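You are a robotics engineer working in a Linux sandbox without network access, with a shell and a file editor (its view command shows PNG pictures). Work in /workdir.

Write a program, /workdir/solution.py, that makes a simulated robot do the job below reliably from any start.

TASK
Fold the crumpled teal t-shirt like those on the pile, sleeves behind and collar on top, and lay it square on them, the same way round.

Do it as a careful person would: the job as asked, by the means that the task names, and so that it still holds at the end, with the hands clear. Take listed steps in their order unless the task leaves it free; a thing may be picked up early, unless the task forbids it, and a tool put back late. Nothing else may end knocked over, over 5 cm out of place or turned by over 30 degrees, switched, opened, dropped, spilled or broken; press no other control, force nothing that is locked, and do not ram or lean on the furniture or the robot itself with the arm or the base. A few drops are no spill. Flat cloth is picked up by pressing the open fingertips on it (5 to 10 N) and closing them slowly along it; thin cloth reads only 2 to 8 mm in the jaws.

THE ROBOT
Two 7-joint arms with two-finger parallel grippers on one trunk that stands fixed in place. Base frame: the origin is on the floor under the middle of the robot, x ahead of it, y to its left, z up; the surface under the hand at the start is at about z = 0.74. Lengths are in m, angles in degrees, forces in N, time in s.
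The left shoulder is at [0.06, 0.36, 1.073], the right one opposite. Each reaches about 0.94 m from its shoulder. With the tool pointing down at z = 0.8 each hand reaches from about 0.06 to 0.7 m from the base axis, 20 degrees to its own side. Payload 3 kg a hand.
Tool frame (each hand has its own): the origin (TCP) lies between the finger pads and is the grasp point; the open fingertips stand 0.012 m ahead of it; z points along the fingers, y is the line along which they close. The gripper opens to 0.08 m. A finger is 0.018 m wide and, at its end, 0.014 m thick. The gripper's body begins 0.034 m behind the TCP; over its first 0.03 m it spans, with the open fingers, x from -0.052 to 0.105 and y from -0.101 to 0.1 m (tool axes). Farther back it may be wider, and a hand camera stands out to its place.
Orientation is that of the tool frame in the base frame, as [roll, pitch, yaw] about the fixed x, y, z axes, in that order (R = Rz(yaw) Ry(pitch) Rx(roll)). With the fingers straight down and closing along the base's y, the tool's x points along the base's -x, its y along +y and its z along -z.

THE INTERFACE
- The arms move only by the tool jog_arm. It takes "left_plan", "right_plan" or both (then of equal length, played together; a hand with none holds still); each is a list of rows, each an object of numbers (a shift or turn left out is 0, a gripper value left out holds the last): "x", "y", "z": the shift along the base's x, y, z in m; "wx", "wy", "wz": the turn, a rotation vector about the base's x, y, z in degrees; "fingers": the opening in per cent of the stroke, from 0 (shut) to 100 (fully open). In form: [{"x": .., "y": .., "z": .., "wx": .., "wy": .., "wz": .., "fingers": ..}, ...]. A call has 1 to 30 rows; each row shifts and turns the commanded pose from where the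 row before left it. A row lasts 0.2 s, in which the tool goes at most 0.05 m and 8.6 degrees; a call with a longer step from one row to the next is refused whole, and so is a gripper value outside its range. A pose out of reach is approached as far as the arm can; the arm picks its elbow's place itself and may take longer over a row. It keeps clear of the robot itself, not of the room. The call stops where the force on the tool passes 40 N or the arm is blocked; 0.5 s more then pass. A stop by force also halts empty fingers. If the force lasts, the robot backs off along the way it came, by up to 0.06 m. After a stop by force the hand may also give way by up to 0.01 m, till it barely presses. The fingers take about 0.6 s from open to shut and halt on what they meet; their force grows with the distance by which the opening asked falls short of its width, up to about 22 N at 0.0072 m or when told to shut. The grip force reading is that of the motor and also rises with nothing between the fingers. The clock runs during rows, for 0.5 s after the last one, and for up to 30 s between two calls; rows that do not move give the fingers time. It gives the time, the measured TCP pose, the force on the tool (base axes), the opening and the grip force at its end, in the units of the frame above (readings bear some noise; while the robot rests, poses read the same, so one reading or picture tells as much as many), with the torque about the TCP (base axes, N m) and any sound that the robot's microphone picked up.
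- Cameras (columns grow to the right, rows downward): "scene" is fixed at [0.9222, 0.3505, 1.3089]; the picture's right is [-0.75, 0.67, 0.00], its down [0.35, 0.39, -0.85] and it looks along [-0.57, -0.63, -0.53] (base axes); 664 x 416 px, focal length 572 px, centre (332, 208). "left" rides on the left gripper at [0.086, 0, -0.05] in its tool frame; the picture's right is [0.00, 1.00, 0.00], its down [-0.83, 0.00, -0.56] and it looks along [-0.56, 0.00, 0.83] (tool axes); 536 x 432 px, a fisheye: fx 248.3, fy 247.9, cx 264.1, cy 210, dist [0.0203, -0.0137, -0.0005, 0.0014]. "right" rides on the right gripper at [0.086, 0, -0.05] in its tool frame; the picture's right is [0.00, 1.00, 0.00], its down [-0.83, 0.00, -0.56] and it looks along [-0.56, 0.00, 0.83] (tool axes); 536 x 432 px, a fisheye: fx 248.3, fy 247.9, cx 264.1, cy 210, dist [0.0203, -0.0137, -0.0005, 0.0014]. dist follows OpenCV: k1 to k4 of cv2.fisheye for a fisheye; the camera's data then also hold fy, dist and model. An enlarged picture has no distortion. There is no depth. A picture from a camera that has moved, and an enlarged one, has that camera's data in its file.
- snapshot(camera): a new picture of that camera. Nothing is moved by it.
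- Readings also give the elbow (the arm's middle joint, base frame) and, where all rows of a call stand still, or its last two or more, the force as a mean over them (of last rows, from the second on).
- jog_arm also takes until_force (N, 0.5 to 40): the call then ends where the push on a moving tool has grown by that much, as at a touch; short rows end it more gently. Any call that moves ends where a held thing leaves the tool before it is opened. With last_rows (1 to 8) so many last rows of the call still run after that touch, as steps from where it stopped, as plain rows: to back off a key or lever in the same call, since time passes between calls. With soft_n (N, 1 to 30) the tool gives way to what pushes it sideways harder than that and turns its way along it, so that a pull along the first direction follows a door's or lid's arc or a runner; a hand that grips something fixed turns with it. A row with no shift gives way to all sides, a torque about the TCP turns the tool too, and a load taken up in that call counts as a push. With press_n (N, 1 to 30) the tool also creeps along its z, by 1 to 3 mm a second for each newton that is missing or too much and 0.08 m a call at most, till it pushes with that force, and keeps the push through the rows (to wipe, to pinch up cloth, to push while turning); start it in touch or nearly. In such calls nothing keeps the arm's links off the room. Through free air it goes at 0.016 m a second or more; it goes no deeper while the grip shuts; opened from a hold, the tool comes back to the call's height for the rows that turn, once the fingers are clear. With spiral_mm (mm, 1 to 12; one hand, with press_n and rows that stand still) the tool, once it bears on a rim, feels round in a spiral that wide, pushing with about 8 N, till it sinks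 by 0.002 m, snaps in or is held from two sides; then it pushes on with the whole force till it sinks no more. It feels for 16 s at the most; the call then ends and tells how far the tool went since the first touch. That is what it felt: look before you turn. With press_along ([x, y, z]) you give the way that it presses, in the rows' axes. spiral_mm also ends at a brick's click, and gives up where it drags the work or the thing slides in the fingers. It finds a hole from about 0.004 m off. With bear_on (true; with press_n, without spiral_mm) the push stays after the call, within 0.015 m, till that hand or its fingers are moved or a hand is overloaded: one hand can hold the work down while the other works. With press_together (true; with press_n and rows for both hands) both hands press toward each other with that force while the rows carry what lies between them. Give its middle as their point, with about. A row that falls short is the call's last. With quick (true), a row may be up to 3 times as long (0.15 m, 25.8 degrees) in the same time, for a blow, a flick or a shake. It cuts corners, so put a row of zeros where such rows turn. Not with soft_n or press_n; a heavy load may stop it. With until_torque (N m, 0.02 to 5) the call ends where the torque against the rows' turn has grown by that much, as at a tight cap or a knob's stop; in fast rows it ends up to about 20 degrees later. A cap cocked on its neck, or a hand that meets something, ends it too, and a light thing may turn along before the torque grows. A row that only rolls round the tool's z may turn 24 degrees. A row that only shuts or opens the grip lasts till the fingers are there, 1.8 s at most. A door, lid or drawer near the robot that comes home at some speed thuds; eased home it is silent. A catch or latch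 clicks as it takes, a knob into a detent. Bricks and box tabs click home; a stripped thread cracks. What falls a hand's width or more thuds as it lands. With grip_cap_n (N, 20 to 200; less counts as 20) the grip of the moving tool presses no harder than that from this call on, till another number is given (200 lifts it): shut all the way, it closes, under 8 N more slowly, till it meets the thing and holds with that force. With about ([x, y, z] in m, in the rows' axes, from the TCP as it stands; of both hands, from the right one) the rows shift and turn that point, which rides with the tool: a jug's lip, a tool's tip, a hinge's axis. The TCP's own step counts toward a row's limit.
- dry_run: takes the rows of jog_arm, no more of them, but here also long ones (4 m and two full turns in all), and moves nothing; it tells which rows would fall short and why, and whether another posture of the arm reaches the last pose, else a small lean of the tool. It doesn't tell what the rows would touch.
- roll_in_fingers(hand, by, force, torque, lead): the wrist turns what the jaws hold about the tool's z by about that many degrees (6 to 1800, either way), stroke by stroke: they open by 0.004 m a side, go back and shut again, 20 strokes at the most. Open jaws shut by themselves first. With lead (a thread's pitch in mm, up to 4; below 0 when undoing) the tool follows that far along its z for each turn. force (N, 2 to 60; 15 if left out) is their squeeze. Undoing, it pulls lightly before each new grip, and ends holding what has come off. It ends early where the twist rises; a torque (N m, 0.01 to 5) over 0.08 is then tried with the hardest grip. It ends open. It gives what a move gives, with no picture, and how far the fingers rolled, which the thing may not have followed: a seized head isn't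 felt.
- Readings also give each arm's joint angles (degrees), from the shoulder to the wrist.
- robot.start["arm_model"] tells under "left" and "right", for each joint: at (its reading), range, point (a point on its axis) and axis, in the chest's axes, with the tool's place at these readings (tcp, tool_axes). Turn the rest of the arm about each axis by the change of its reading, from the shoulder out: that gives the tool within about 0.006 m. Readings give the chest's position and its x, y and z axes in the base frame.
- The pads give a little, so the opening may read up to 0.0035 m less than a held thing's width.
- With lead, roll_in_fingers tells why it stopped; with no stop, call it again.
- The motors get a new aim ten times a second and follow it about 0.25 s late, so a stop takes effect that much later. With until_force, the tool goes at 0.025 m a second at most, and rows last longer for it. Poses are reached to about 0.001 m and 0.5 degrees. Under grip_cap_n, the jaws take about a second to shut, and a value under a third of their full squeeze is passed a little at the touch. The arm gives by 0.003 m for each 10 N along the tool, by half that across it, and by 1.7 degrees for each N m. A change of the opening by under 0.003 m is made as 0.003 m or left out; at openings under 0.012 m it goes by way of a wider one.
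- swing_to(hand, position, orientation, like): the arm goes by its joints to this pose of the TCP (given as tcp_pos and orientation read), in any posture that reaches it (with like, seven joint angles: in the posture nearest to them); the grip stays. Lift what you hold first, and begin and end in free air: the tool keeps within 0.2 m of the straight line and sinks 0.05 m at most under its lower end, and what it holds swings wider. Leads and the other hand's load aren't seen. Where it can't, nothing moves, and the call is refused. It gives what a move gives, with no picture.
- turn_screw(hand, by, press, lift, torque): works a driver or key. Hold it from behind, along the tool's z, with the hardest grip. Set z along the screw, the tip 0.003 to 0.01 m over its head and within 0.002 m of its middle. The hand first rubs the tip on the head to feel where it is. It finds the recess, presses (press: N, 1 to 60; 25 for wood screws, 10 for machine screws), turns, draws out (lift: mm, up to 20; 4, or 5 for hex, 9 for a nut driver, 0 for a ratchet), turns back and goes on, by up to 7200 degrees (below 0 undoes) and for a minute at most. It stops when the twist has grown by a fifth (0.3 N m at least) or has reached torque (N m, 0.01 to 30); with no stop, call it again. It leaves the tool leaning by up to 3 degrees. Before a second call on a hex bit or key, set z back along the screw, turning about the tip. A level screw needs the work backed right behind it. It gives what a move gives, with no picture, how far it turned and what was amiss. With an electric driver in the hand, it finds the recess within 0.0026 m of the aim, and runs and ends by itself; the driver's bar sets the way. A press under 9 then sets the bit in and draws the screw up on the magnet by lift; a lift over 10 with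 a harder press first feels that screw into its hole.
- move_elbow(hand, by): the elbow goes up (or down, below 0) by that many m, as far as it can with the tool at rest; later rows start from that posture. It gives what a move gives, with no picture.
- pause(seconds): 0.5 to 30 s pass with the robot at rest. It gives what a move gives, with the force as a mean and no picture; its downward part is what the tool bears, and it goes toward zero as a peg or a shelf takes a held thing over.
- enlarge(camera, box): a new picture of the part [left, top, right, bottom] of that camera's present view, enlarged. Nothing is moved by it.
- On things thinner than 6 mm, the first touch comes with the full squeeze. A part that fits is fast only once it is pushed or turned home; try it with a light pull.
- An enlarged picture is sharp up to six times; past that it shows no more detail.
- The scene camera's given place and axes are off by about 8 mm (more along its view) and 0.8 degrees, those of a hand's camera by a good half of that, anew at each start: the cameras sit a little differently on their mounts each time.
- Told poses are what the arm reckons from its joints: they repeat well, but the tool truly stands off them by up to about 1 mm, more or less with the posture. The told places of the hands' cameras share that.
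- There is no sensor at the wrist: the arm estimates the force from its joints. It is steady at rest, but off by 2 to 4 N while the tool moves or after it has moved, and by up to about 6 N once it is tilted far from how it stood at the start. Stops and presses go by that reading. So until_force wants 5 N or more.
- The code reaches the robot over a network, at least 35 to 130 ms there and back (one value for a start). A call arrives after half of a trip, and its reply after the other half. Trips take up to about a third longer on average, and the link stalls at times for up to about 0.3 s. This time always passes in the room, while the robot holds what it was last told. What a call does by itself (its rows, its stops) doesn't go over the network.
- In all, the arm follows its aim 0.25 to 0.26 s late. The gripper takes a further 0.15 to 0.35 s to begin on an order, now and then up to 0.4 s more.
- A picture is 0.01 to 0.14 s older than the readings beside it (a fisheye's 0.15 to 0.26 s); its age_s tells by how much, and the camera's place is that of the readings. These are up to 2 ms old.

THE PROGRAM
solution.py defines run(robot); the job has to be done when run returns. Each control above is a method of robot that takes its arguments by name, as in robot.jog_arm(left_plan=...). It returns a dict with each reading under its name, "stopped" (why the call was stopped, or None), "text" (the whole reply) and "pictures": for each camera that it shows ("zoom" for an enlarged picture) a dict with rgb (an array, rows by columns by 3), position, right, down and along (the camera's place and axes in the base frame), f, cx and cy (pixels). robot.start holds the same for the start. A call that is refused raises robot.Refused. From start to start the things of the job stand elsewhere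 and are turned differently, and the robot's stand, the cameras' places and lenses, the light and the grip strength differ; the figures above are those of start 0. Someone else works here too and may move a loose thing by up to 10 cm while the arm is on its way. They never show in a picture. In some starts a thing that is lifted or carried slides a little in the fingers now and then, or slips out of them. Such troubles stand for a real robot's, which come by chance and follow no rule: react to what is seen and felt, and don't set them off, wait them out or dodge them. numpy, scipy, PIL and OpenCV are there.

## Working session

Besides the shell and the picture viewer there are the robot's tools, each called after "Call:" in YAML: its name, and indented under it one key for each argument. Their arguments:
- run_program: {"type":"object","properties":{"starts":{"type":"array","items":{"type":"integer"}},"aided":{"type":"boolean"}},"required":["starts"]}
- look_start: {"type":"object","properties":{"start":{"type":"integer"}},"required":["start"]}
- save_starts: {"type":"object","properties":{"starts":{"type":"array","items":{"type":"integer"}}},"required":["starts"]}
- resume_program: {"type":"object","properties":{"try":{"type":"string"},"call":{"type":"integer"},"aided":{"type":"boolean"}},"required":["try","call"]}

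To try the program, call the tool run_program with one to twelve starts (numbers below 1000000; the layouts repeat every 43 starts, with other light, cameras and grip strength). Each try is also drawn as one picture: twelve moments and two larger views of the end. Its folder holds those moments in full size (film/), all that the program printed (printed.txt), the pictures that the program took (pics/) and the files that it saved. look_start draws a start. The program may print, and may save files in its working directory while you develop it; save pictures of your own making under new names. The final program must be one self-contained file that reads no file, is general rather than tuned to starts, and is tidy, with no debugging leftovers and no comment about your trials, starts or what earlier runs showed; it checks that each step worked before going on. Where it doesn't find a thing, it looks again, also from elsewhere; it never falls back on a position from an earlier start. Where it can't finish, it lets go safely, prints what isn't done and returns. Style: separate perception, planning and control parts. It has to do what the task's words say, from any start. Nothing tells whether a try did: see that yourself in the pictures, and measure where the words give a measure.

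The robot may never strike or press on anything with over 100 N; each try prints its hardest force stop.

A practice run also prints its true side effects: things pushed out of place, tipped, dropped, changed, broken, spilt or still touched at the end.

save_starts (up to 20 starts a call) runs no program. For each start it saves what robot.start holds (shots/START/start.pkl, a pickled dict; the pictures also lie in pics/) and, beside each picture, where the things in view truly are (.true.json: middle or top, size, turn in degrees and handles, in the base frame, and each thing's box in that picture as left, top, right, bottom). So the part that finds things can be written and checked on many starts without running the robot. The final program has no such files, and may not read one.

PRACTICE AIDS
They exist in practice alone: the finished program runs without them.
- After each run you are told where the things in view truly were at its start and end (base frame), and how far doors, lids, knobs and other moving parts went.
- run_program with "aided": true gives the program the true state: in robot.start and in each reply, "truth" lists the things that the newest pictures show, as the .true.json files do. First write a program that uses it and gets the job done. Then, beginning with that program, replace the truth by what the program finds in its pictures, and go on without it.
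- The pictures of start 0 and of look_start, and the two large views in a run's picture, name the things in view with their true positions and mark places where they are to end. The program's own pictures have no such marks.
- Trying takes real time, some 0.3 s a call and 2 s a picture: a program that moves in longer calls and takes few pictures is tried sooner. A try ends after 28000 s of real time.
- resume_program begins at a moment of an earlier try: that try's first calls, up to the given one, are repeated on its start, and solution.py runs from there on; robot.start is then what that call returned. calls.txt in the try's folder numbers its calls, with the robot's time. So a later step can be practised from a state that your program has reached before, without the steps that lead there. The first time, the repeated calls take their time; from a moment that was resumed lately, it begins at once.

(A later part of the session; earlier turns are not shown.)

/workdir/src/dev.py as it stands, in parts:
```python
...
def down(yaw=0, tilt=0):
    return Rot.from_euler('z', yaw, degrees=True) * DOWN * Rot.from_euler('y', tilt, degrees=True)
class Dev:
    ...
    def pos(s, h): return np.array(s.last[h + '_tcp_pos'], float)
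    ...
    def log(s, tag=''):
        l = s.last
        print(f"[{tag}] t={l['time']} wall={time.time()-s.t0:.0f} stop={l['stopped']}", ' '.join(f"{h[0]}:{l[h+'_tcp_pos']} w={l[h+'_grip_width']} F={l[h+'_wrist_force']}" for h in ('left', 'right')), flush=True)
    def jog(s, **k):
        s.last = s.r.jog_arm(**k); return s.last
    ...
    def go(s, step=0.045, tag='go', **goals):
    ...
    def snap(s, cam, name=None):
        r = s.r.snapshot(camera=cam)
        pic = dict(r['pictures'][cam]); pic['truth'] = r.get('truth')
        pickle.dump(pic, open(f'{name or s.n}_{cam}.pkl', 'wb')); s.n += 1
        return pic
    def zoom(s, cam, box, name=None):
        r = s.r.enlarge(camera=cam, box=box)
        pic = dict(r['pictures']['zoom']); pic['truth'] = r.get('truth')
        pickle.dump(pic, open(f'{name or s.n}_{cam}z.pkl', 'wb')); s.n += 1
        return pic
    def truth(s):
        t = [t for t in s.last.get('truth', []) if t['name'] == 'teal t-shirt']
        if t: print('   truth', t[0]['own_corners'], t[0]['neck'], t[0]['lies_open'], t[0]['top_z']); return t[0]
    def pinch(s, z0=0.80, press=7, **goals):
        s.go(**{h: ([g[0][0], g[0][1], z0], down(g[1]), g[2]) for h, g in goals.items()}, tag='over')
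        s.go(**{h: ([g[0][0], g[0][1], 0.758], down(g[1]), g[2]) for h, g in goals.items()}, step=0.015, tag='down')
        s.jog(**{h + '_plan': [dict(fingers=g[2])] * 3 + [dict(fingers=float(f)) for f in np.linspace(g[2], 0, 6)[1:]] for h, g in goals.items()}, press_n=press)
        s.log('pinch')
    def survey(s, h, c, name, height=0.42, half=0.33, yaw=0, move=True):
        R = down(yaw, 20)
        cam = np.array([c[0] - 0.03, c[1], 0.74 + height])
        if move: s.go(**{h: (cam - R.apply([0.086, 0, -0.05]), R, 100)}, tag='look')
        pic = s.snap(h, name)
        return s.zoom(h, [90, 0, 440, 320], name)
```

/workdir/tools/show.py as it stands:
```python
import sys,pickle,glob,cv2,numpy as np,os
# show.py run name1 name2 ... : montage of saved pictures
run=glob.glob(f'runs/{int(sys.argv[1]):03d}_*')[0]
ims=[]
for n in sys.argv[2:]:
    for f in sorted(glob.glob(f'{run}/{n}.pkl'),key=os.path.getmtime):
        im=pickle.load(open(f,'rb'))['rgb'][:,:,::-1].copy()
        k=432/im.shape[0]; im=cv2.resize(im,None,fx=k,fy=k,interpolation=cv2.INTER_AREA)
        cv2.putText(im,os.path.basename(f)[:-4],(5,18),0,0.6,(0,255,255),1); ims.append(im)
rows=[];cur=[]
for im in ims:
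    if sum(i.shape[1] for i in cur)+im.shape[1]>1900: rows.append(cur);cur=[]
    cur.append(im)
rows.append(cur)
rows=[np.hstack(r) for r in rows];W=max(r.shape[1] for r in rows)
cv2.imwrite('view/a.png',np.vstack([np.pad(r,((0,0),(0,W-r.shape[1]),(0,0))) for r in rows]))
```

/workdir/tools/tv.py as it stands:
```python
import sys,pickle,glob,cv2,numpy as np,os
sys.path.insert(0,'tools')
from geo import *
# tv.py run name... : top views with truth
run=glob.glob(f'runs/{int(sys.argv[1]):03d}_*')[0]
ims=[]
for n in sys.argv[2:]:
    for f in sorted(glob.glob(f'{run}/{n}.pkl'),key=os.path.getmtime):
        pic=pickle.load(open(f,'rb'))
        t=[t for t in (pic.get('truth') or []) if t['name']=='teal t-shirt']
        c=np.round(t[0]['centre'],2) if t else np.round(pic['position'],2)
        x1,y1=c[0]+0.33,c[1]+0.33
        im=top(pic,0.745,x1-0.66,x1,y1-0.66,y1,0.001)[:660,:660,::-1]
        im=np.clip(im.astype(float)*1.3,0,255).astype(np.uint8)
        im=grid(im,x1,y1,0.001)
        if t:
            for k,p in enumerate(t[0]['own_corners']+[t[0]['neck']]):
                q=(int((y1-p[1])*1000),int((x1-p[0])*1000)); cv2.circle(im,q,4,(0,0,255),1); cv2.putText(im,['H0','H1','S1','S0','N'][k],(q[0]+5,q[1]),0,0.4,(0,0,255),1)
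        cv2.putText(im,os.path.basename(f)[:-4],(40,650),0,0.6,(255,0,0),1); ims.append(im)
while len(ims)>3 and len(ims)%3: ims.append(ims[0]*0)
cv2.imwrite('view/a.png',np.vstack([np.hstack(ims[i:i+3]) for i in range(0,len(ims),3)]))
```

Call:
resume_program:
  try: "runs/010_start1"
  call: 50
  aided: true

```text
start 1: the program ran to its end; ended at 93 s after 15 calls; force stops 0; side effects: none; picture: runs/011_start1/film.png
truly, at the start (base frame, m): teal t-shirt middle [0.52, -0.208, 0.766], its own corners (two of the hem, then the upper outer ends) [[0.454, -0.302, 0.742], [0.462, -0.128, 0.747], [0.515, -0.166, 0.741], [0.51, -0.253, 0.741]], the middle of its top edge [0.543, -0.141, 0.751], 22% lying open; folded teal t-shirt middle [0.5, -0.497, 0.771], turned -89.0 degrees; folded teal t-shirt middle [0.51, -0.493, 0.75], turned -91.0 degrees
truly, at the end (base frame, m): teal t-shirt middle [0.576, 0.057, 0.747], its own corners (two of the hem, then the upper outer ends) [[0.377, -0.088, 0.749], [0.391, 0.191, 0.749], [0.664, 0.216, 0.741], [0.673, -0.146, 0.741]], the middle of its top edge [0.722, 0.069, 0.742], 80% lying open; cell tester middle [0.491, 0.687, 0.772], turned -76.0 degrees; grease pot middle [0.423, 0.687, 0.763], turned -83.0 degrees; shaft oiler middle [0.355, 0.688, 0.781], turned -97.0 degrees
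[go] t=66.9 wall=1 stop=None l:[0.5487, 0.1794, 0.8707] w=0.032 F=[1.4, -0.5, 0.9] r:[0.6213, -0.0496, 0.8708] w=0.0322 F=[-0.5, -1.3, -1.3]
[over] t=67.9 wall=2 stop=None l:[0.5501, 0.1801, 0.7999] w=0.032 F=[-0.4, 0.9, 0.9] r:[0.6219, -0.051, 0.8003] w=0.0322 F=[-0.9, -0.9, -1.1]
[down] t=69.1 wall=4 stop=None l:[0.5506, 0.1803, 0.7582] w=0.032 F=[1.6, -0.1, 1.4] r:[0.6225, -0.0493, 0.7579] w=0.0322 F=[-0.3, -0.9, -1.5]
[pinch] t=73.3 wall=19 stop=None l:[0.5509, 0.18, 0.7547] w=0.003 F=[0.0, 3.8, 9.9] r:[0.6226, -0.0491, 0.7542] w=0.0022 F=[-2.8, 0.7, 8.0]
   truth [[0.358, -0.161, 0.744], [0.348, 0.101, 0.746], [0.536, 0.166, 0.74], [0.633, -0.132, 0.741]] [0.62, 0.086, 0.746] 0.61 0.772
[go] t=76.3 wall=28 stop=None l:[0.4998, 0.1801, 0.9475] w=0.003 F=[0.7, 2.6, 0.7] r:[0.5008, -0.0607, 0.9457] w=0.0022 F=[-0.4, 0.5, -1.8]
   truth [[0.365, -0.146, 0.742], [0.351, 0.113, 0.745], [0.542, 0.208, 0.875], [0.547, -0.113, 0.883]] [0.552, 0.068, 0.875] 0.42 0.945
[go] t=78.1 wall=35 stop=None l:[0.4989, 0.1904, 1.2001] w=0.003 F=[-1.5, 2.3, -0.6] r:[0.5, -0.0705, 1.1999] w=0.0022 F=[0.5, 0.5, -3.4]
   truth [[0.523, -0.092, 0.831], [0.489, 0.188, 0.823], [0.536, 0.217, 1.126], [0.547, -0.115, 1.134]] [0.544, 0.066, 1.136] 0.17 1.198
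[go] t=80.5 wall=43 stop=None l:[0.3197, 0.1896, 1.0802] w=0.003 F=[0.4, 1.2, 2.4] r:[0.3203, -0.0698, 1.0805] w=0.0022 F=[-0.9, -0.5, -1.9]
   truth [[0.355, -0.087, 0.742], [0.356, 0.189, 0.742], [0.363, 0.215, 1.01], [0.372, -0.112, 1.017]] [0.362, 0.065, 1.013] 0.22 1.078
[go] t=84.5 wall=57 stop=None l:[0.7201, 0.1894, 0.7657] w=0.003 F=[1.8, 1.6, -0.3] r:[0.7194, -0.0696, 0.7636] w=0.0023 F=[0.6, 0.4, -1.5]
   truth [[0.377, -0.089, 0.749], [0.391, 0.191, 0.749], [0.664, 0.216, 0.741], [0.674, -0.146, 0.741]] [0.722, 0.069, 0.742] 0.79 0.778
[go] t=87.8 wall=67 stop=None l:[0.7203, 0.1898, 0.8507] w=0.032 F=[1.5, 0.9, 0.5] r:[0.7205, -0.0705, 0.8505] w=0.0323 F=[-1.2, -1.1, -1.0]
   truth [[0.377, -0.088, 0.749], [0.391, 0.191, 0.749], [0.664, 0.216, 0.741], [0.673, -0.146, 0.741]] [0.722, 0.069, 0.742] 0.8 0.778
[go] t=91.4 wall=68 stop=None l:[0.4499, 0.3503, 1.0492] w=0.032 F=[1.7, 2.1, 1.0] r:[0.5791, -0.0296, 1.0492] w=0.08 F=[0.2, 0.2, -2.4]
   truth [[0.377, -0.088, 0.749], [0.391, 0.191, 0.749], [0.664, 0.216, 0.741], [0.673, -0.146, 0.741]] [0.722, 0.069, 0.742] 0.8 0.778
[look] t=92.9 wall=69 stop=None l:[0.4505, 0.35, 1.0497] w=0.032 F=[-0.1, 0.7, 0.0] r:[0.5542, 0.0606, 1.084] w=0.08 F=[0.1, -1.7, -1.6]
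```

```bash
cd /workdir; python3 tools/show.py 11 'a_*'; cp view/a.png view/b.png; python3 tools/tv.py 11 'b_rightz'; tail -1 runs/011_start1/calls.txt; python3 -c "
import cv2,numpy as np
a=cv2.imread('view/a.png');b=cv2.imread('view/b.png');b=np.pad(b,((0,660-432),(0,0),(0,0)));cv2.imwrite('view/a.png',np.hstack([a,b]))"
```

```text
65 93.1 s enlarge
```

View /workdir/view/a.png

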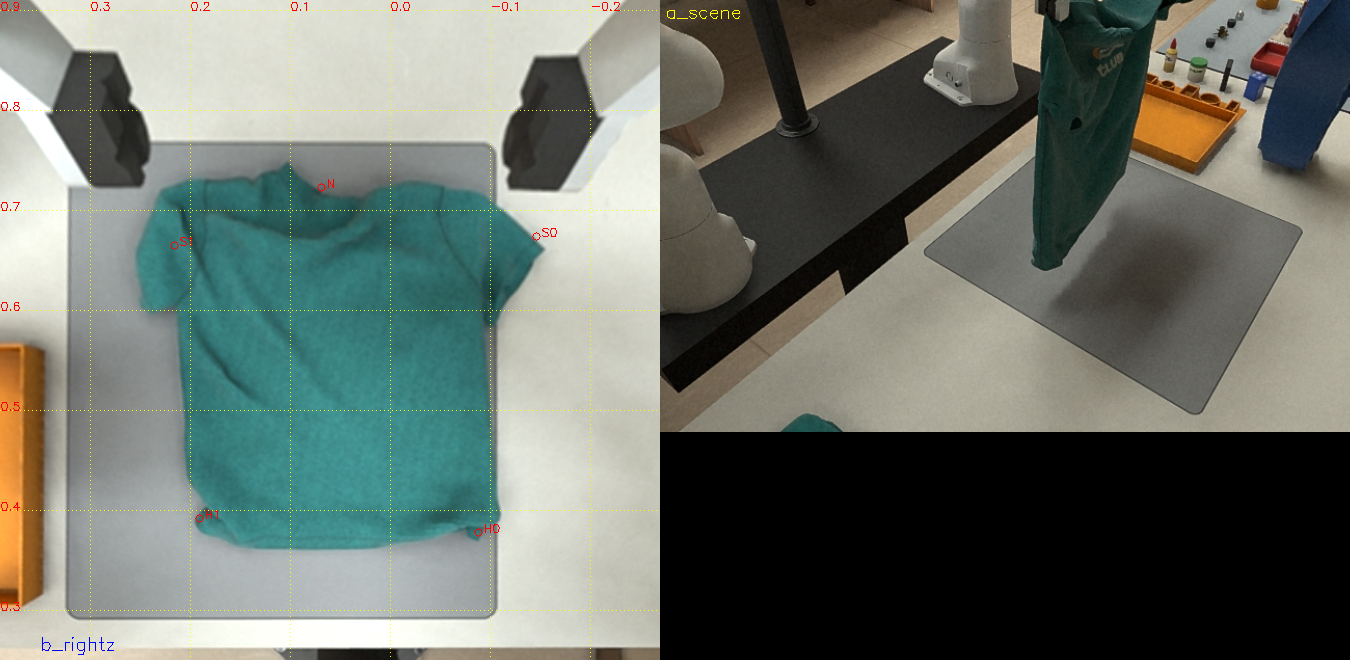

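```bash
cd /workdir; cat > exp.py <<'E'
def run(robot):
    d = Dev(robot)
    for n, c in (('a', [0.39, -0.08]), ('b', [0.39, 0.18]), ('c', [0.70, 0.08])):
        R = down(0, 20)
        cam = np.array([c[0] - 0.05, c[1], 0.74 + 0.2])
        d.go(right=(cam - R.apply([0.086, 0, -0.05]), R, 100))
        d.zoom('right', [164, 110, 364, 310], n)
E
cat src/dev.py exp.py > solution.py
```

```text
(no output)
```

Call:
resume_program:
  try: "runs/011_start1"
  call: 65
  aided: true

```text
start 1: the program ran to its end; ended at 99 s after 6 calls; force stops 0; side effects: none; picture: runs/012_start1/film.png
truly, at the start (base frame, m): teal t-shirt middle [0.52, -0.208, 0.766], its own corners (two of the hem, then the upper outer ends) [[0.454, -0.302, 0.742], [0.462, -0.128, 0.747], [0.515, -0.166, 0.741], [0.51, -0.253, 0.741]], the middle of its top edge [0.543, -0.141, 0.751], 22% lying open; folded teal t-shirt middle [0.5, -0.497, 0.771], turned -89.0 degrees; folded teal t-shirt middle [0.51, -0.493, 0.75], turned -91.0 degrees
truly, at the end (base frame, m): teal t-shirt middle [0.576, 0.057, 0.747], its own corners (two of the hem, then the upper outer ends) [[0.377, -0.088, 0.749], [0.391, 0.191, 0.749], [0.664, 0.216, 0.741], [0.673, -0.146, 0.741]], the middle of its top edge [0.722, 0.069, 0.742], 80% lying open; cell tester middle [0.491, 0.687, 0.772], turned -76.0 degrees; grease pot middle [0.423, 0.687, 0.763], turned -83.0 degrees; shaft oiler middle [0.355, 0.688, 0.781], turned -97.0 degrees
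[go] t=95.1 wall=1 stop=None l:[0.451, 0.35, 1.0495] w=0.032 F=[-0.3, 1.5, 0.0] r:[0.4035, -0.0811, 0.8637] w=0.08 F=[0.8, -1.8, -1.2]
[go] t=97.0 wall=3 stop=None l:[0.451, 0.35, 1.0495] w=0.032 F=[1.1, -0.3, -0.9] r:[0.4031, 0.1804, 0.8631] w=0.08 F=[-0.3, -1.0, -1.4]
[go] t=99.3 wall=5 stop=None l:[0.451, 0.3502, 1.0495] w=0.032 F=[0.9, 0.0, 0.2] r:[0.6499, 0.0986, 0.8633] w=0.08 F=[0.0, -1.4, -2.6]
```

```bash
cd /workdir; python3 tools/show.py 12 '*z'; python3 -c "
import cv2,numpy as np
a=cv2.imread('view/a.png');cv2.imwrite('view/a.png',cv2.resize(np.clip(a*1.5,0,255).astype('uint8'),None,fx=1.3,fy=1.3))"
```

```text
(no output)
```

View /workdir/view/a.png

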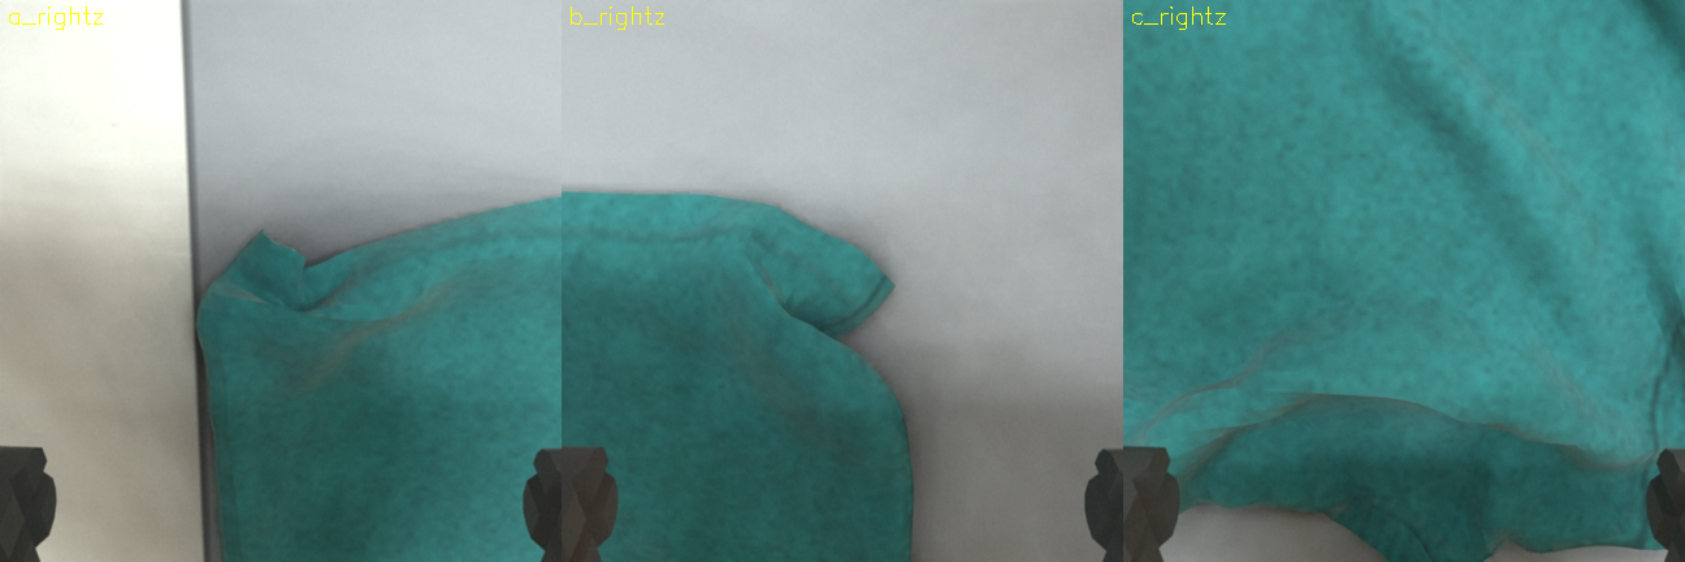

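```bash
cd /workdir; cat > exp.py <<'E'
def shake(d, axis, a, n):
    rows = [{axis: a / 2}] + [{axis: -a}, {axis: a}] * n + [{axis: -a / 2}]
    d.jog(left_plan=rows, right_plan=rows, quick=True); d.log('shake'); d.truth()
def run(robot):
    d = Dev(robot)
    d.go(left=([0.715, 0.185, 0.87], down(-90), 25), right=([0.712, -0.05, 0.87], down(90), 25))
    d.pinch(left=([0.715, 0.185], -90, 25), right=([0.712, -0.05], 90, 25)); d.truth()
    d.go(left=([0.55, 0.185, 1.0], down(-90)), right=([0.55, -0.05, 1.0], down(90)), step=0.04); d.truth()
    d.go(left=([0.5, 0.19, 1.27], down(-90)), right=([0.5, -0.06, 1.27], down(90))); d.truth()
    shake(d, 'z', 0.14, 3)
    shake(d, 'x', 0.14, 3)
    d.snap('scene', 'a')
    d.go(left=([0.32, 0.19, 1.12],), right=([0.32, -0.06, 1.12],), step=0.04); d.truth()
    d.go(left=([0.74, 0.19, 0.762],), right=([0.74, -0.06, 0.762],), step=0.04); d.truth()
    d.jog(left_plan=[dict(fingers=25)], right_plan=[dict(fingers=25)])
    d.go(left=([0.74, 0.19, 0.85],), right=([0.74, -0.06, 0.85],)); d.truth()
    d.go(left=([0.45, 0.35, 1.05], down()), right=([0.58, -0.03, 1.05], down(), 100)); d.truth()
    d.survey('right', [0.52, 0.06], 'b')
E
cat src/dev.py exp.py > solution.py
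```

```text
(no output)
```

Call:
resume_program:
  try: "runs/011_start1"
  call: 65
  aided: true

```text
start 1: the program ran to its end; ended at 130 s after 17 calls; force stops 0; side effects: none; picture: runs/013_start1/film.png
truly, at the start (base frame, m): teal t-shirt middle [0.52, -0.208, 0.766], its own corners (two of the hem, then the upper outer ends) [[0.454, -0.302, 0.742], [0.462, -0.128, 0.747], [0.515, -0.166, 0.741], [0.51, -0.253, 0.741]], the middle of its top edge [0.543, -0.141, 0.751], 22% lying open; folded teal t-shirt middle [0.5, -0.497, 0.771], turned -89.0 degrees; folded teal t-shirt middle [0.51, -0.493, 0.75], turned -91.0 degrees
truly, at the end (base frame, m): teal t-shirt middle [0.579, 0.057, 0.747], its own corners (two of the hem, then the upper outer ends) [[0.38, -0.089, 0.75], [0.391, 0.191, 0.749], [0.665, 0.216, 0.741], [0.675, -0.147, 0.741]], the middle of its top edge [0.733, 0.075, 0.742], 82% lying open; cell tester middle [0.491, 0.687, 0.772], turned -76.0 degrees; grease pot middle [0.423, 0.687, 0.763], turned -83.0 degrees; shaft oiler middle [0.355, 0.688, 0.781], turned -97.0 degrees
.2]
   truth [[0.38, -0.089, 0.75], [0.391, 0.191, 0.749], [0.665, 0.216, 0.741], [0.675, -0.147, 0.741]] [0.731, 0.072, 0.742] 0.81 0.775
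[go] t=104.5 wall=22 stop=None l:[0.552, 0.1853, 0.9992] w=0.0038 F=[-0.1, -0.2, 2.4] r:[0.55, -0.0492, 0.9994] w=0.0042 F=[0.0, 0.3, -1.1]
   truth [[0.38, -0.089, 0.75], [0.391, 0.191, 0.749], [0.665, 0.216, 0.741], [0.675, -0.147, 0.741]] [0.733, 0.075, 0.742] 0.81 0.775
[go] t=107.2 wall=24 stop=None l:[0.4995, 0.1903, 1.2696] w=0.0038 F=[1.6, 0.9, 0.2] r:[0.4999, -0.0606, 1.2707] w=0.0042 F=[-1.3, -0.9, -1.4]
   truth [[0.38, -0.089, 0.75], [0.391, 0.191, 0.749], [0.665, 0.216, 0.741], [0.675, -0.147, 0.741]] [0.733, 0.075, 0.742] 0.81 0.775
[shake] t=111.2 wall=26 stop=None l:[0.4988, 0.1897, 1.2692] w=0.0038 F=[0.2, 0.5, 1.2] r:[0.5004, -0.0611, 1.2696] w=0.0042 F=[-0.5, -0.3, -1.4]
   truth [[0.38, -0.089, 0.75], [0.391, 0.191, 0.749], [0.665, 0.216, 0.741], [0.675, -0.147, 0.741]] [0.733, 0.075, 0.742] 0.81 0.775
[shake] t=115.9 wall=29 stop=None l:[0.5011, 0.1887, 1.2654] w=0.0038 F=[1.4, 0.1, -0.6] r:[0.5048, -0.0651, 1.2664] w=0.0042 F=[2.6, -2.5, -2.0]
   truth [[0.38, -0.089, 0.75], [0.391, 0.191, 0.749], [0.665, 0.216, 0.741], [0.675, -0.147, 0.741]] [0.733, 0.075, 0.742] 0.81 0.775
[go] t=118.5 wall=31 stop=None l:[0.3174, 0.191, 1.1248] w=0.0038 F=[0.1, 0.2, 2.2] r:[0.3157, -0.0554, 1.1239] w=0.0042 F=[-1.0, 0.0, -2.2]
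   truth [[0.38, -0.089, 0.75], [0.391, 0.191, 0.749], [0.665, 0.216, 0.741], [0.675, -0.147, 0.741]] [0.733, 0.075, 0.742] 0.81 0.775
[go] t=122.8 wall=36 stop=None l:[0.7406, 0.19, 0.7632] w=0.0038 F=[0.6, 1.2, 0.1] r:[0.7401, -0.0594, 0.764] w=0.0042 F=[-1.8, -0.5, -2.9]
   truth [[0.38, -0.089, 0.75], [0.391, 0.191, 0.749], [0.665, 0.216, 0.741], [0.675, -0.147, 0.741]] [0.733, 0.075, 0.742] 0.82 0.775
[go] t=125.8 wall=43 stop=None l:[0.7404, 0.1906, 0.8502] w=0.0199 F=[0.6, 3.1, 1.6] r:[0.7402, -0.06, 0.8494] w=0.0202 F=[0.4, 0.6, -0.6]
   truth [[0.38, -0.089, 0.75], [0.391, 0.191, 0.749], [0.665, 0.216, 0.741], [0.675, -0.147, 0.741]] [0.733, 0.075, 0.742] 0.82 0.775
[go] t=128.7 wall=45 stop=None l:[0.4489, 0.3503, 1.0511] w=0.0199 F=[1.3, 0.6, 0.4] r:[0.5798, -0.0301, 1.0506] w=0.0796 F=[-0.6, -1.3, -2.1]
   truth [[0.38, -0.089, 0.75], [0.391, 0.191, 0.749], [0.665, 0.216, 0.741], [0.675, -0.147, 0.741]] [0.733, 0.075, 0.742] 0.82 0.775
[look] t=129.9 wall=45 stop=None l:[0.4494, 0.3497, 1.0506] w=0.0199 F=[-0.2, 1.2, 1.0] r:[0.5534, 0.059, 1.084] w=0.0796 F=[-0.8, -1.1, -1.4]
```

```bash
cd /workdir; cat > tools/both.sh <<'E'
# both.sh run "show names" "tv names"
python3 tools/show.py $1 $2; cp view/a.png view/b.png; python3 tools/tv.py $1 $3; python3 -c "
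import cv2,numpy as np
a=cv2.imread('view/a.png');b=cv2.imread('view/b.png')
if a.shape[1]+b.shape[1]<2100:
    H=max(a.shape[0],b.shape[0]);o=np.hstack([np.pad(i,((0,H-i.shape[0]),(0,0),(0,0))) for i in (a,b)])
else:
    W=max(a.shape[1],b.shape[1]);o=np.vstack([np.pad(i,((0,0),(0,W-i.shape[1]),(0,0))) for i in (a,b)])
cv2.imwrite('view/a.png',o)"; tail -1 runs/$(printf %03d $1)_*/calls.txt
E
bash tools/both.sh 13 'a_*' 'b_rightz'
```

```text
82 130.1 s enlarge
```

View /workdir/view/a.png

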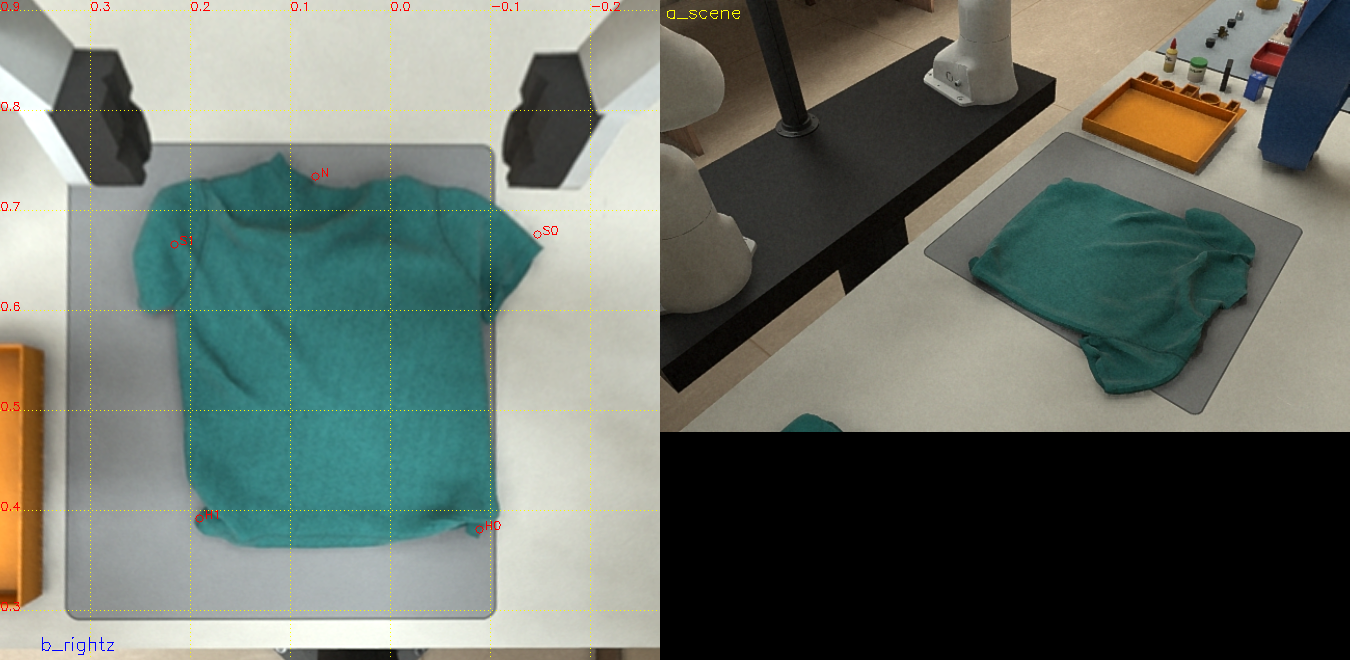

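```bash
cd /workdir; head -5 runs/013_start1/printed.txt; python3 - <<'E'
import re
s=open('src/dev.py').read()
s=s.replace('''        print(f"[{tag}] t={l['time']} wall={time.time()-s.t0:.0f} stop={l['stopped']}", ' '.join(f"{h[0]}:{l[h+'_tcp_pos']} w={l[h+'_grip_width']} F={l[h+'_wrist_force']}" for h in ('left', 'right')), flush=True)''',
'''        m = f"[{tag}] t={l['time']} wall={time.time()-s.t0:.0f} stop={l['stopped']} " + ' '.join(f"{h[0]}:{l[h+'_tcp_pos']} w={l[h+'_grip_width']} g={l[h+'_finger_force']} F={l[h+'_wrist_force']}" for h in ('left', 'right'))
        open('log.txt', 'a').write(m + '\\n')
        if l['stopped'] or tag not in ('go', 'over', 'down', 'look'): print(m, flush=True)''')
open('src/dev.py','w').write(s)
E
cat > exp.py <<'E'
def trial(d, name, p, yaw, op, close, press=7, **kw):
    d.go(right=([p[0], p[1], 0.79], down(yaw), op))
    d.go(right=([p[0], p[1], 0.757], down(yaw), op), step=0.017)
    d.jog(right_plan=[dict(fingers=op)] * 3, press_n=press); d.log('press')
    d.jog(right_plan=[dict(fingers=f) for f in close], **kw); d.log(name)
    d.snap('right', name + '0')
    d.go(right=([p[0], p[1], 0.80],), step=0.02, tag='lift')
    d.snap('right', name + '1')
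    d.go(right=([p[0], p[1], 0.76],), step=0.02)
    d.jog(right_plan=[dict(fingers=40)])
    d.go(right=([p[0], p[1], 0.80],), step=0.04)
def run(robot):
    d = Dev(robot)
    d.go(right=([0.5, -0.1, 0.85], down(0), 25))
    d.jog(right_plan=[dict(fingers=0)]); d.log('empty')
    trial(d, 'a', [0.46, -0.095], 0, 30, [0])
    trial(d, 'b', [0.54, -0.085], 0, 30, [0], press_n=7)
    trial(d, 'c', [0.48, 0.05], 0, 40, [0])
    trial(d, 'd', [0.37, 0.05], 90, 40, [30, 20, 0])
    d.survey('right', [0.52, 0.06], 'z')
E
cat src/dev.py exp.py > solution.py
```

```text
[go] t=96.0 wall=2 stop=None l:[0.7141, 0.1844, 0.8701] w=0.02 F=[3.1, 0.6, 0.2] r:[0.7126, -0.0501, 0.87] w=0.0204 F=[-0.8, 0.6, -2.1]
[over] t=97.8 wall=3 stop=None l:[0.7148, 0.1856, 0.801] w=0.02 F=[0.7, 0.4, -0.7] r:[0.711, -0.0496, 0.8002] w=0.0204 F=[0.2, -0.1, -0.9]
[down] t=98.9 wall=6 stop=None l:[0.715, 0.1855, 0.7574] w=0.02 F=[0.1, 1.7, 1.1] r:[0.7128, -0.0501, 0.7578] w=0.0204 F=[-0.4, 0.1, -0.5]
[pinch] t=101.5 wall=17 stop=stopped in row 7 (right hand): the held thing left the tool; the commanded pose is now the measured one l:[0.716, 0.1847, 0.7549] w=0.005 F=[0.5, 1.0, 1.5] r:[0.7137, -0.0489, 0.7547] w=0.0042 F=[-0.5, -0.5, 1.2]
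   truth [[0.38, -0.089, 0.75], [0.391, 0.191, 0.749], [0.665, 0.216, 0.741], [0.675, -0.147, 0.741]] [0.731, 0.072, 0.742] 0.81 0.775
```

Call:
resume_program:
  try: "runs/011_start1"
  call: 65

```text
start 1: the program ran to its end; ended at 149 s after 45 calls; force stops 0; side effects: none; picture: runs/014_start1/film.png
truly, at the start (base frame, m): teal t-shirt middle [0.52, -0.208, 0.766], its own corners (two of the hem, then the upper outer ends) [[0.454, -0.302, 0.742], [0.462, -0.128, 0.747], [0.515, -0.166, 0.741], [0.51, -0.253, 0.741]], the middle of its top edge [0.543, -0.141, 0.751], 22% lying open; folded teal t-shirt middle [0.5, -0.497, 0.771], turned -89.0 degrees; folded teal t-shirt middle [0.51, -0.493, 0.75], turned -91.0 degrees
truly, at the end (base frame, m): teal t-shirt middle [0.57, 0.052, 0.747], its own corners (two of the hem, then the upper outer ends) [[0.38, -0.079, 0.745], [0.377, 0.178, 0.749], [0.654, 0.214, 0.741], [0.673, -0.147, 0.741]], the middle of its top edge [0.727, 0.065, 0.742], 77% lying open; cell tester middle [0.491, 0.687, 0.772], turned -76.0 degrees; grease pot middle [0.423, 0.687, 0.763], turned -83.0 degrees; shaft oiler middle [0.355, 0.688, 0.781], turned -97.0 degrees
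[empty] t=96.2 wall=2 stop=None l:[0.4509, 0.35, 1.0495] w=0.032 g=0.1 F=[0.7, 1.5, -0.6] r:[0.4998, -0.1004, 0.8498] w=0.0 g=23.6 F=[0.5, -1.1, -1.8]
[press] t=100.0 wall=9 stop=None l:[0.4507, 0.3499, 1.0495] w=0.032 g=0.1 F=[0.2, 1.0, -0.5] r:[0.4603, -0.0947, 0.754] w=0.0239 g=0.1 F=[-0.6, -2.1, 5.8]
[a] t=105.5 wall=24 stop=None l:[0.4507, 0.35, 1.0495] w=0.032 g=0.0 F=[0.1, 1.1, -0.7] r:[0.4608, -0.0937, 0.7541] w=0.0061 g=3.1 F=[-0.9, 0.9, 7.5]
[lift] t=107.3 wall=30 stop=None l:[0.4509, 0.3499, 1.0494] w=0.032 g=0.1 F=[0.2, 0.9, -0.5] r:[0.459, -0.0958, 0.7955] w=0.002 g=33.9 F=[-1.2, -0.4, -1.5]
[press] t=113.6 wall=45 stop=None l:[0.4507, 0.3499, 1.0495] w=0.032 g=0.1 F=[1.9, 1.4, 1.5] r:[0.5404, -0.0851, 0.754] w=0.0239 g=0.2 F=[-1.0, -2.0, 7.3]
[b] t=115.6 wall=52 stop=None l:[0.4507, 0.3499, 1.0495] w=0.032 g=0.1 F=[1.9, 1.3, 1.7] r:[0.541, -0.0841, 0.7543] w=0.0022 g=33.6 F=[-1.3, -1.1, 7.8]
[lift] t=116.9 wall=57 stop=None l:[0.451, 0.3499, 1.0494] w=0.032 g=0.1 F=[1.8, 1.5, 1.0] r:[0.5395, -0.0864, 0.7961] w=0.0022 g=34.3 F=[-0.4, -1.7, -2.2]
[press] t=123.8 wall=73 stop=None l:[0.4507, 0.3499, 1.0495] w=0.032 g=0.1 F=[2.3, 1.6, 1.3] r:[0.481, 0.0504, 0.7543] w=0.0322 g=0.2 F=[-1.9, -2.4, 9.0]
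[c] t=129.4 wall=94 stop=None l:[0.4507, 0.3499, 1.0495] w=0.032 g=0.0 F=[2.2, 1.5, 1.4] r:[0.4811, 0.0509, 0.7542] w=0.0041 g=5.3 F=[-1.1, -2.2, 7.9]
[lift] t=130.7 wall=100 stop=None l:[0.451, 0.3499, 1.0494] w=0.032 g=0.0 F=[2.3, 1.5, 1.3] r:[0.4789, 0.0495, 0.7957] w=0.0035 g=4.1 F=[-0.8, -0.7, -1.0]
[press] t=138.7 wall=116 stop=None l:[0.4507, 0.3499, 1.0495] w=0.032 g=0.1 F=[0.9, 1.8, 0.5] r:[0.3698, 0.0508, 0.755] w=0.0314 g=0.0 F=[-1.3, -3.4, 8.2]
[d] t=141.1 wall=123 stop=None l:[0.4508, 0.3499, 1.0495] w=0.032 g=0.1 F=[0.9, 1.8, 0.2] r:[0.3717, 0.0513, 0.755] w=0.0022 g=32.5 F=[1.6, -0.5, 7.2]
[lift] t=142.4 wall=129 stop=None l:[0.4509, 0.3499, 1.0495] w=0.032 g=0.0 F=[0.4, 1.4, 0.6] r:[0.3675, 0.0487, 0.7964] w=0.0022 g=32.6 F=[-0.4, -0.7, -1.6]
```

```bash
cd /workdir; python3 - <<'E'
import pickle,cv2,numpy as np
R=[]
for k in '01':
    R.append(np.hstack([cv2.resize(pickle.load(open(f'runs/014_start1/{n}{k}_right.pkl','rb'))['rgb'][130:390,134:394,::-1],None,fx=1.3,fy=1.3) for n in 'abcd']))
cv2.imwrite('view/b.png',np.clip(np.vstack(R)*1.4,0,255).astype('uint8'))
E
python3 tools/tv.py 14 z_rightz; python3 -c "
import cv2,numpy as np
a=cv2.imread('view/a.png');b=cv2.imread('view/b.png');cv2.imwrite('view/a.png',np.hstack([a,b[:660]]))"
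```

```text
(no output)
```

View /workdir/view/a.png

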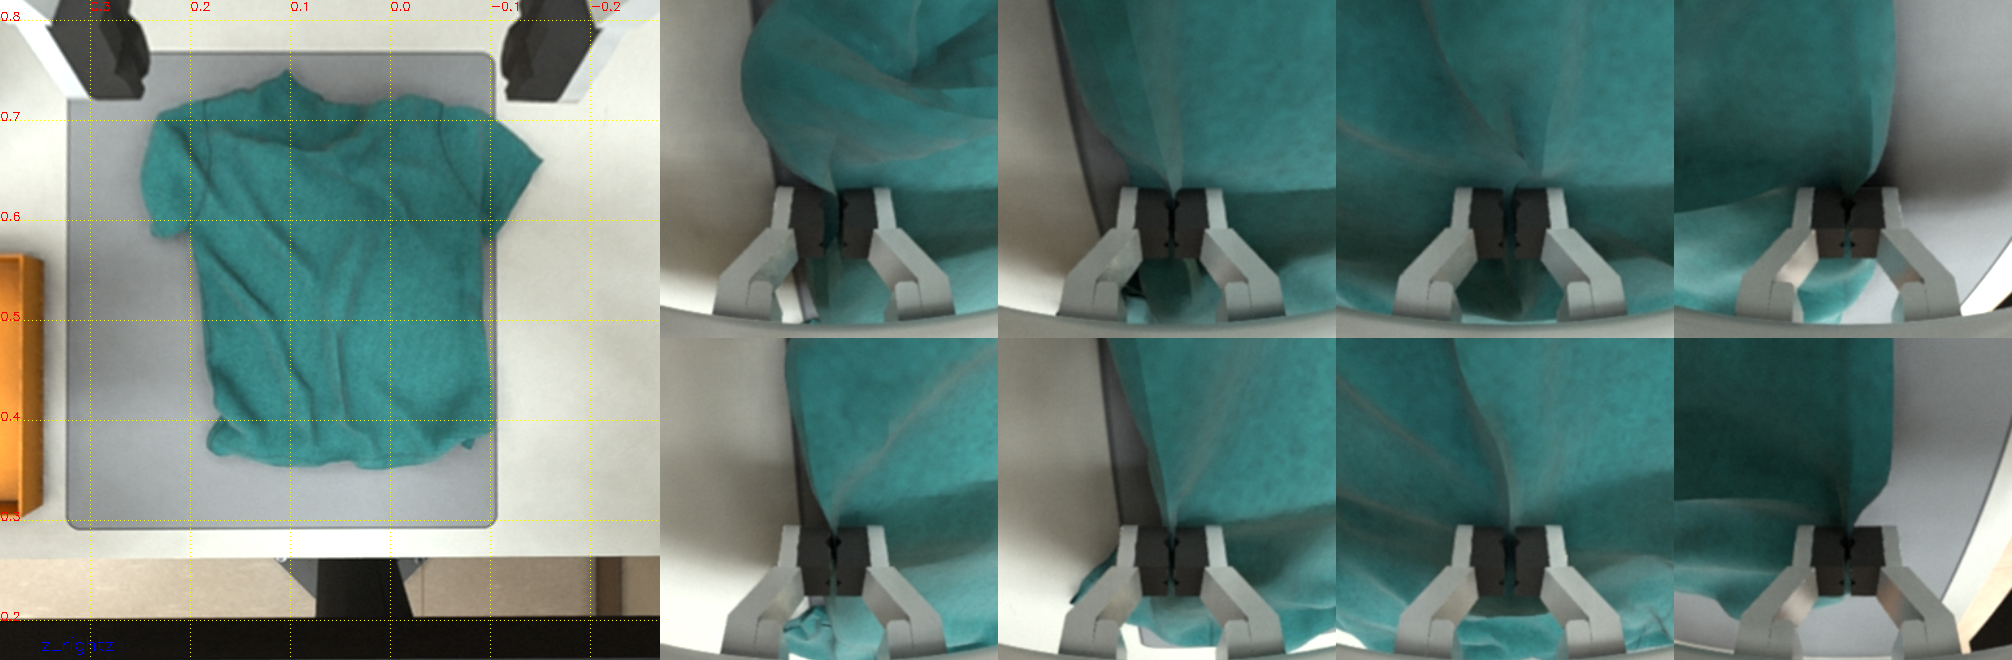

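```bash
cd /workdir; python3 - <<'E'
s=open('src/dev.py').read()
a=s.index('    def pinch(s'); b=s.index('    def survey(s')
s=s[:a]+'''    def pinch(s, z0=0.79, press=7, z1=0.756, **goals):
        s.go(**{h: ([g[0][0], g[0][1], z0], down(g[1]), g[2]) for h, g in goals.items()}, tag='over')
        s.go(**{h: ([g[0][0], g[0][1], z1], down(g[1]), g[2]) for h, g in goals.items()}, step=0.018, tag='down')
        s.jog(**{h + '_plan': [dict(fingers=g[2])] * 3 + [dict(fingers=0)] for h, g in goals.items()}, press_n=press)
        s.log('pinch')
'''+s[b:]
open('src/dev.py','w').write(s)
E
cat > exp.py <<'E'
def run(robot):
    d = Dev(robot); t = d.truth()
    print('clock', time.time())
    H = np.array(t['own_corners'][0]); c = np.array(t['centre'])
    tip = np.array(t['corners'][1])
    u = (tip - c)[:2]; u /= np.linalg.norm(u)
    d.go(left=([0.45, 0.3, 1.05], down()))
    R = down(0, 20)
    d.go(right=(np.array([tip[0] - 0.04, tip[1] + 0.02, 0.93]) - R.apply([0.086, 0, -0.05]), R, 100))
    d.zoom('right', [164, 110, 364, 310], 'a')
    p = tip[:2] - 0.008 * u
    yaw = np.degrees(np.arctan2(u[1], u[0])) + 90
    print('tip', tip, 'H', H, yaw)
    d.go(right=([p[0], p[1], 0.86], down(yaw), 35))
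    d.pinch(right=(p, yaw, 35))
    d.go(right=([0.5, -0.15, 1.0],), step=0.045)
    d.go(right=([0.48, -0.15, 1.36], down(0)), left=([0.45, 0.25, 1.1], Rot.from_euler('x', -55, degrees=True) * down(-90)))
    t = d.truth()
    print('dist', np.linalg.norm(np.array(t['own_corners'] + [t['neck']]) - d.pos('right'), axis=1).round(3))
    d.zoom('left', [130, 130, 400, 400], 'b')
    d.log('end'); print('clock', time.time())
E
cat src/dev.py exp.py > solution.py
```

```text
(no output)
```

Call:
run_program:
  starts: [2,3,4,5]
  aided: true

```text
start 2: the program ran to its end; ended at 14 s after 10 calls; force stops 0; side effects: ts tee is still touched; picture: runs/015_start2/film.png
truly, at the start (base frame, m): teal t-shirt middle [0.484, -0.093, 0.766], its own corners (two of the hem, then the upper outer ends) [[0.429, -0.194, 0.742], [0.418, -0.02, 0.747], [0.475, -0.052, 0.741], [0.479, -0.139, 0.741]], the middle of its top edge [0.5, -0.024, 0.751], 22% lying open; folded teal t-shirt middle [0.5, -0.397, 0.771], turned -89.0 degrees; folded teal t-shirt middle [0.51, -0.393, 0.75], turned -91.0 degrees
truly, at the end (base frame, m): teal t-shirt middle [0.477, -0.146, 1.1], its own corners (two of the hem, then the upper outer ends) [[0.469, -0.179, 1.328], [0.5, -0.21, 1.062], [0.455, -0.117, 0.878], [0.529, -0.179, 1.058]], the middle of its top edge [0.44, -0.13, 0.962], 11% lying open
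   truth [[0.429, -0.194, 0.742], [0.418, -0.02, 0.747], [0.475, -0.052, 0.741], [0.479, -0.139, 0.741]] [0.5, -0.024, 0.751] 0.22 0.827
clock 1798155285.7834623
tip [ 0.447 -0.224  0.747] H [ 0.429 -0.194  0.742] -15.771948056854868
[pinch] t=8.5 wall=17 stop=None l:[0.4494, 0.3001, 1.05] w=0.0801 g=0.0 F=[0.9, -0.3, 1.5] r:[0.4503, -0.2153, 0.7572] w=0.0026 g=44.1 F=[1.5, -0.5, 6.0]
   truth [[0.469, -0.179, 1.328], [0.498, -0.21, 1.061], [0.456, -0.113, 0.879], [0.531, -0.182, 1.058]] [0.439, -0.13, 0.962] 0.11 1.354
dist [0.045 0.305 0.483 0.308 0.4  ]
[end] t=13.4 wall=39 stop=None l:[0.4493, 0.25, 1.1006] w=0.0801 g=0.1 F=[-1.4, -0.9, 0.6] r:[0.4792, -0.1492, 1.3596] w=0.0026 g=44.2 F=[0.6, 0.3, -2.0]
clock 1798155324.3378327

start 3: the program ran to its end; ended at 15 s after 10 calls; force stops 0; side effects: ts tee is still touched; picture: runs/015_start3/film.png
truly, at the start (base frame, m): teal t-shirt middle [0.516, -0.213, 0.766], its own corners (two of the hem, then the upper outer ends) [[0.428, -0.287, 0.742], [0.481, -0.121, 0.747], [0.522, -0.171, 0.741], [0.494, -0.254, 0.741]], the middle of its top edge [0.556, -0.154, 0.751], 22% lying open; folded teal t-shirt middle [0.55, -0.497, 0.771], turned -89.0 degrees; folded teal t-shirt middle [0.56, -0.493, 0.75], turned -91.0 degrees
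truly, at the end (base frame, m): teal t-shirt middle [0.478, -0.152, 1.093], its own corners (two of the hem, then the upper outer ends) [[0.463, -0.166, 1.317], [0.41, -0.183, 1.054], [0.473, -0.162, 0.872], [0.486, -0.204, 1.055]], the middle of its top edge [0.498, -0.114, 0.953], 11% lying open
   truth [[0.428, -0.287, 0.742], [0.481, -0.121, 0.747], [0.522, -0.171, 0.741], [0.494, -0.254, 0.741]] [0.556, -0.154, 0.751] 0.22 0.827
clock 1798155285.3708086
tip [ 0.427 -0.317  0.757] H [ 0.428 -0.287  0.742] -40.55589387834732
[pinch] t=9.5 wall=17 stop=None l:[0.4501, 0.2994, 1.0504] w=0.08 g=0.1 F=[-0.6, 0.4, 0.0] r:[0.4339, -0.3106, 0.7582] w=0.0022 g=42.4 F=[4.3, 1.6, 6.0]
   truth [[0.464, -0.166, 1.318], [0.415, -0.188, 1.054], [0.477, -0.168, 0.873], [0.49, -0.207, 1.056]] [0.499, -0.117, 0.953] 0.11 1.354
dist [0.047 0.315 0.487 0.309 0.409]
[end] t=14.8 wall=39 stop=None l:[0.4501, 0.2503, 1.0993] w=0.08 g=0.1 F=[0.8, 4.3, -2.3] r:[0.4799, -0.1506, 1.3598] w=0.0022 g=42.9 F=[3.9, -0.1, -0.9]
clock 1798155324.503122

start 4: the program ran to its end; ended at 15 s after 10 calls; force stops 0; side effects: ts tee is still touched; picture: runs/015_start4/film.png
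truly, at the start (base frame, m): teal t-shirt middle [0.697, -0.194, 0.766], its own corners (two of the hem, then the upper outer ends) [[0.691, -0.309, 0.742], [0.605, -0.157, 0.747], [0.67, -0.161, 0.741], [0.712, -0.238, 0.741]], the middle of its top edge [0.68, -0.125, 0.751], 22% lying open; folded teal t-shirt middle [0.65, -0.497, 0.771], turned -89.0 degrees; folded teal t-shirt middle [0.66, -0.493, 0.75], turned -91.0 degrees
truly, at the end (base frame, m): teal t-shirt middle [0.476, -0.149, 1.101], its own corners (two of the hem, then the upper outer ends) [[0.468, -0.167, 1.32], [0.4, -0.135, 1.057], [0.461, -0.143, 0.877], [0.442, -0.174, 1.068]], the middle of its top edge [0.513, -0.148, 0.96], 11% lying open
   truth [[0.691, -0.309, 0.742], [0.605, -0.157, 0.747], [0.67, -0.161, 0.741], [0.712, -0.238, 0.741]] [0.68, -0.125, 0.751] 0.22 0.827
clock 1798155285.873273
tip [ 0.713 -0.33   0.757] H [ 0.691 -0.309  0.742] 6.709836807756943
[pinch] t=9.6 wall=14 stop=None l:[0.4493, 0.2997, 1.0502] w=0.0801 g=0.1 F=[0.3, 1.1, 0.3] r:[0.7135, -0.3209, 0.7579] w=0.0029 g=32.5 F=[-1.1, 1.2, 6.9]
   truth [[0.468, -0.167, 1.32], [0.4, -0.139, 1.057], [0.462, -0.143, 0.877], [0.444, -0.176, 1.067]] [0.515, -0.147, 0.961] 0.11 1.357
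dist [0.045 0.314 0.484 0.297 0.401]
[end] t=15.2 wall=39 stop=None l:[0.4513, 0.2505, 1.0993] w=0.0801 g=0.0 F=[2.1, 2.1, -2.3] r:[0.4801, -0.1504, 1.3602] w=0.0029 g=31.8 F=[0.9, 1.5, -2.5]
clock 1798155325.2464135

start 5: the program ran to its end; ended at 14 s after 10 calls; force stops 0; side effects: ts tee is still touched; picture: runs/015_start5/film.png
truly, at the start (base frame, m): teal t-shirt middle [0.649, -0.086, 0.766], its own corners (two of the hem, then the upper outer ends) [[0.58, -0.178, 0.742], [0.593, -0.004, 0.747], [0.645, -0.044, 0.741], [0.637, -0.13, 0.741]], the middle of its top edge [0.674, -0.019, 0.751], 22% lying open; folded teal t-shirt middle [0.6, -0.397, 0.771], turned -89.0 degrees; folded teal t-shirt middle [0.61, -0.393, 0.75], turned -91.0 degrees
truly, at the end (base frame, m): teal t-shirt middle [0.476, -0.146, 1.099], its own corners (two of the hem, then the upper outer ends) [[0.457, -0.165, 1.333], [0.414, -0.135, 1.056], [0.455, -0.107, 0.881], [0.515, -0.188, 1.057]], the middle of its top edge [0.442, -0.135, 0.96], 10% lying open
   truth [[0.58, -0.178, 0.742], [0.593, -0.004, 0.747], [0.645, -0.044, 0.741], [0.637, -0.13, 0.741]] [0.674, -0.019, 0.751] 0.22 0.827
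clock 1798155284.2276428
tip [ 0.592 -0.21   0.747] H [ 0.58  -0.178  0.742] -24.68717372979266
[pinch] t=8.5 wall=15 stop=None l:[0.4501, 0.2995, 1.0501] w=0.0801 g=0.0 F=[-0.4, 0.1, 0.3] r:[0.5963, -0.202, 0.7577] w=0.0034 g=21.9 F=[0.6, 1.5, 6.3]
   truth [[0.457, -0.164, 1.332], [0.416, -0.135, 1.056], [0.452, -0.104, 0.881], [0.515, -0.189, 1.056]] [0.444, -0.137, 0.96] 0.1 1.357
dist [0.04  0.312 0.483 0.309 0.402]
[end] t=13.7 wall=36 stop=None l:[0.45, 0.2504, 1.0998] w=0.0801 g=0.0 F=[0.3, -1.9, -3.9] r:[0.4802, -0.1497, 1.3606] w=0.0031 g=22.3 F=[0.3, 0.4, -2.3]
clock 1798155320.1515405
```

```bash
cd /workdir; ls runs
```

```text
002_start1
005_start1
006_start1
007_start1
008_start1
009_start1
010_start1
011_start1
012_start1
013_start1
014_start1
015_start2
015_start3
015_start4
015_start5
```

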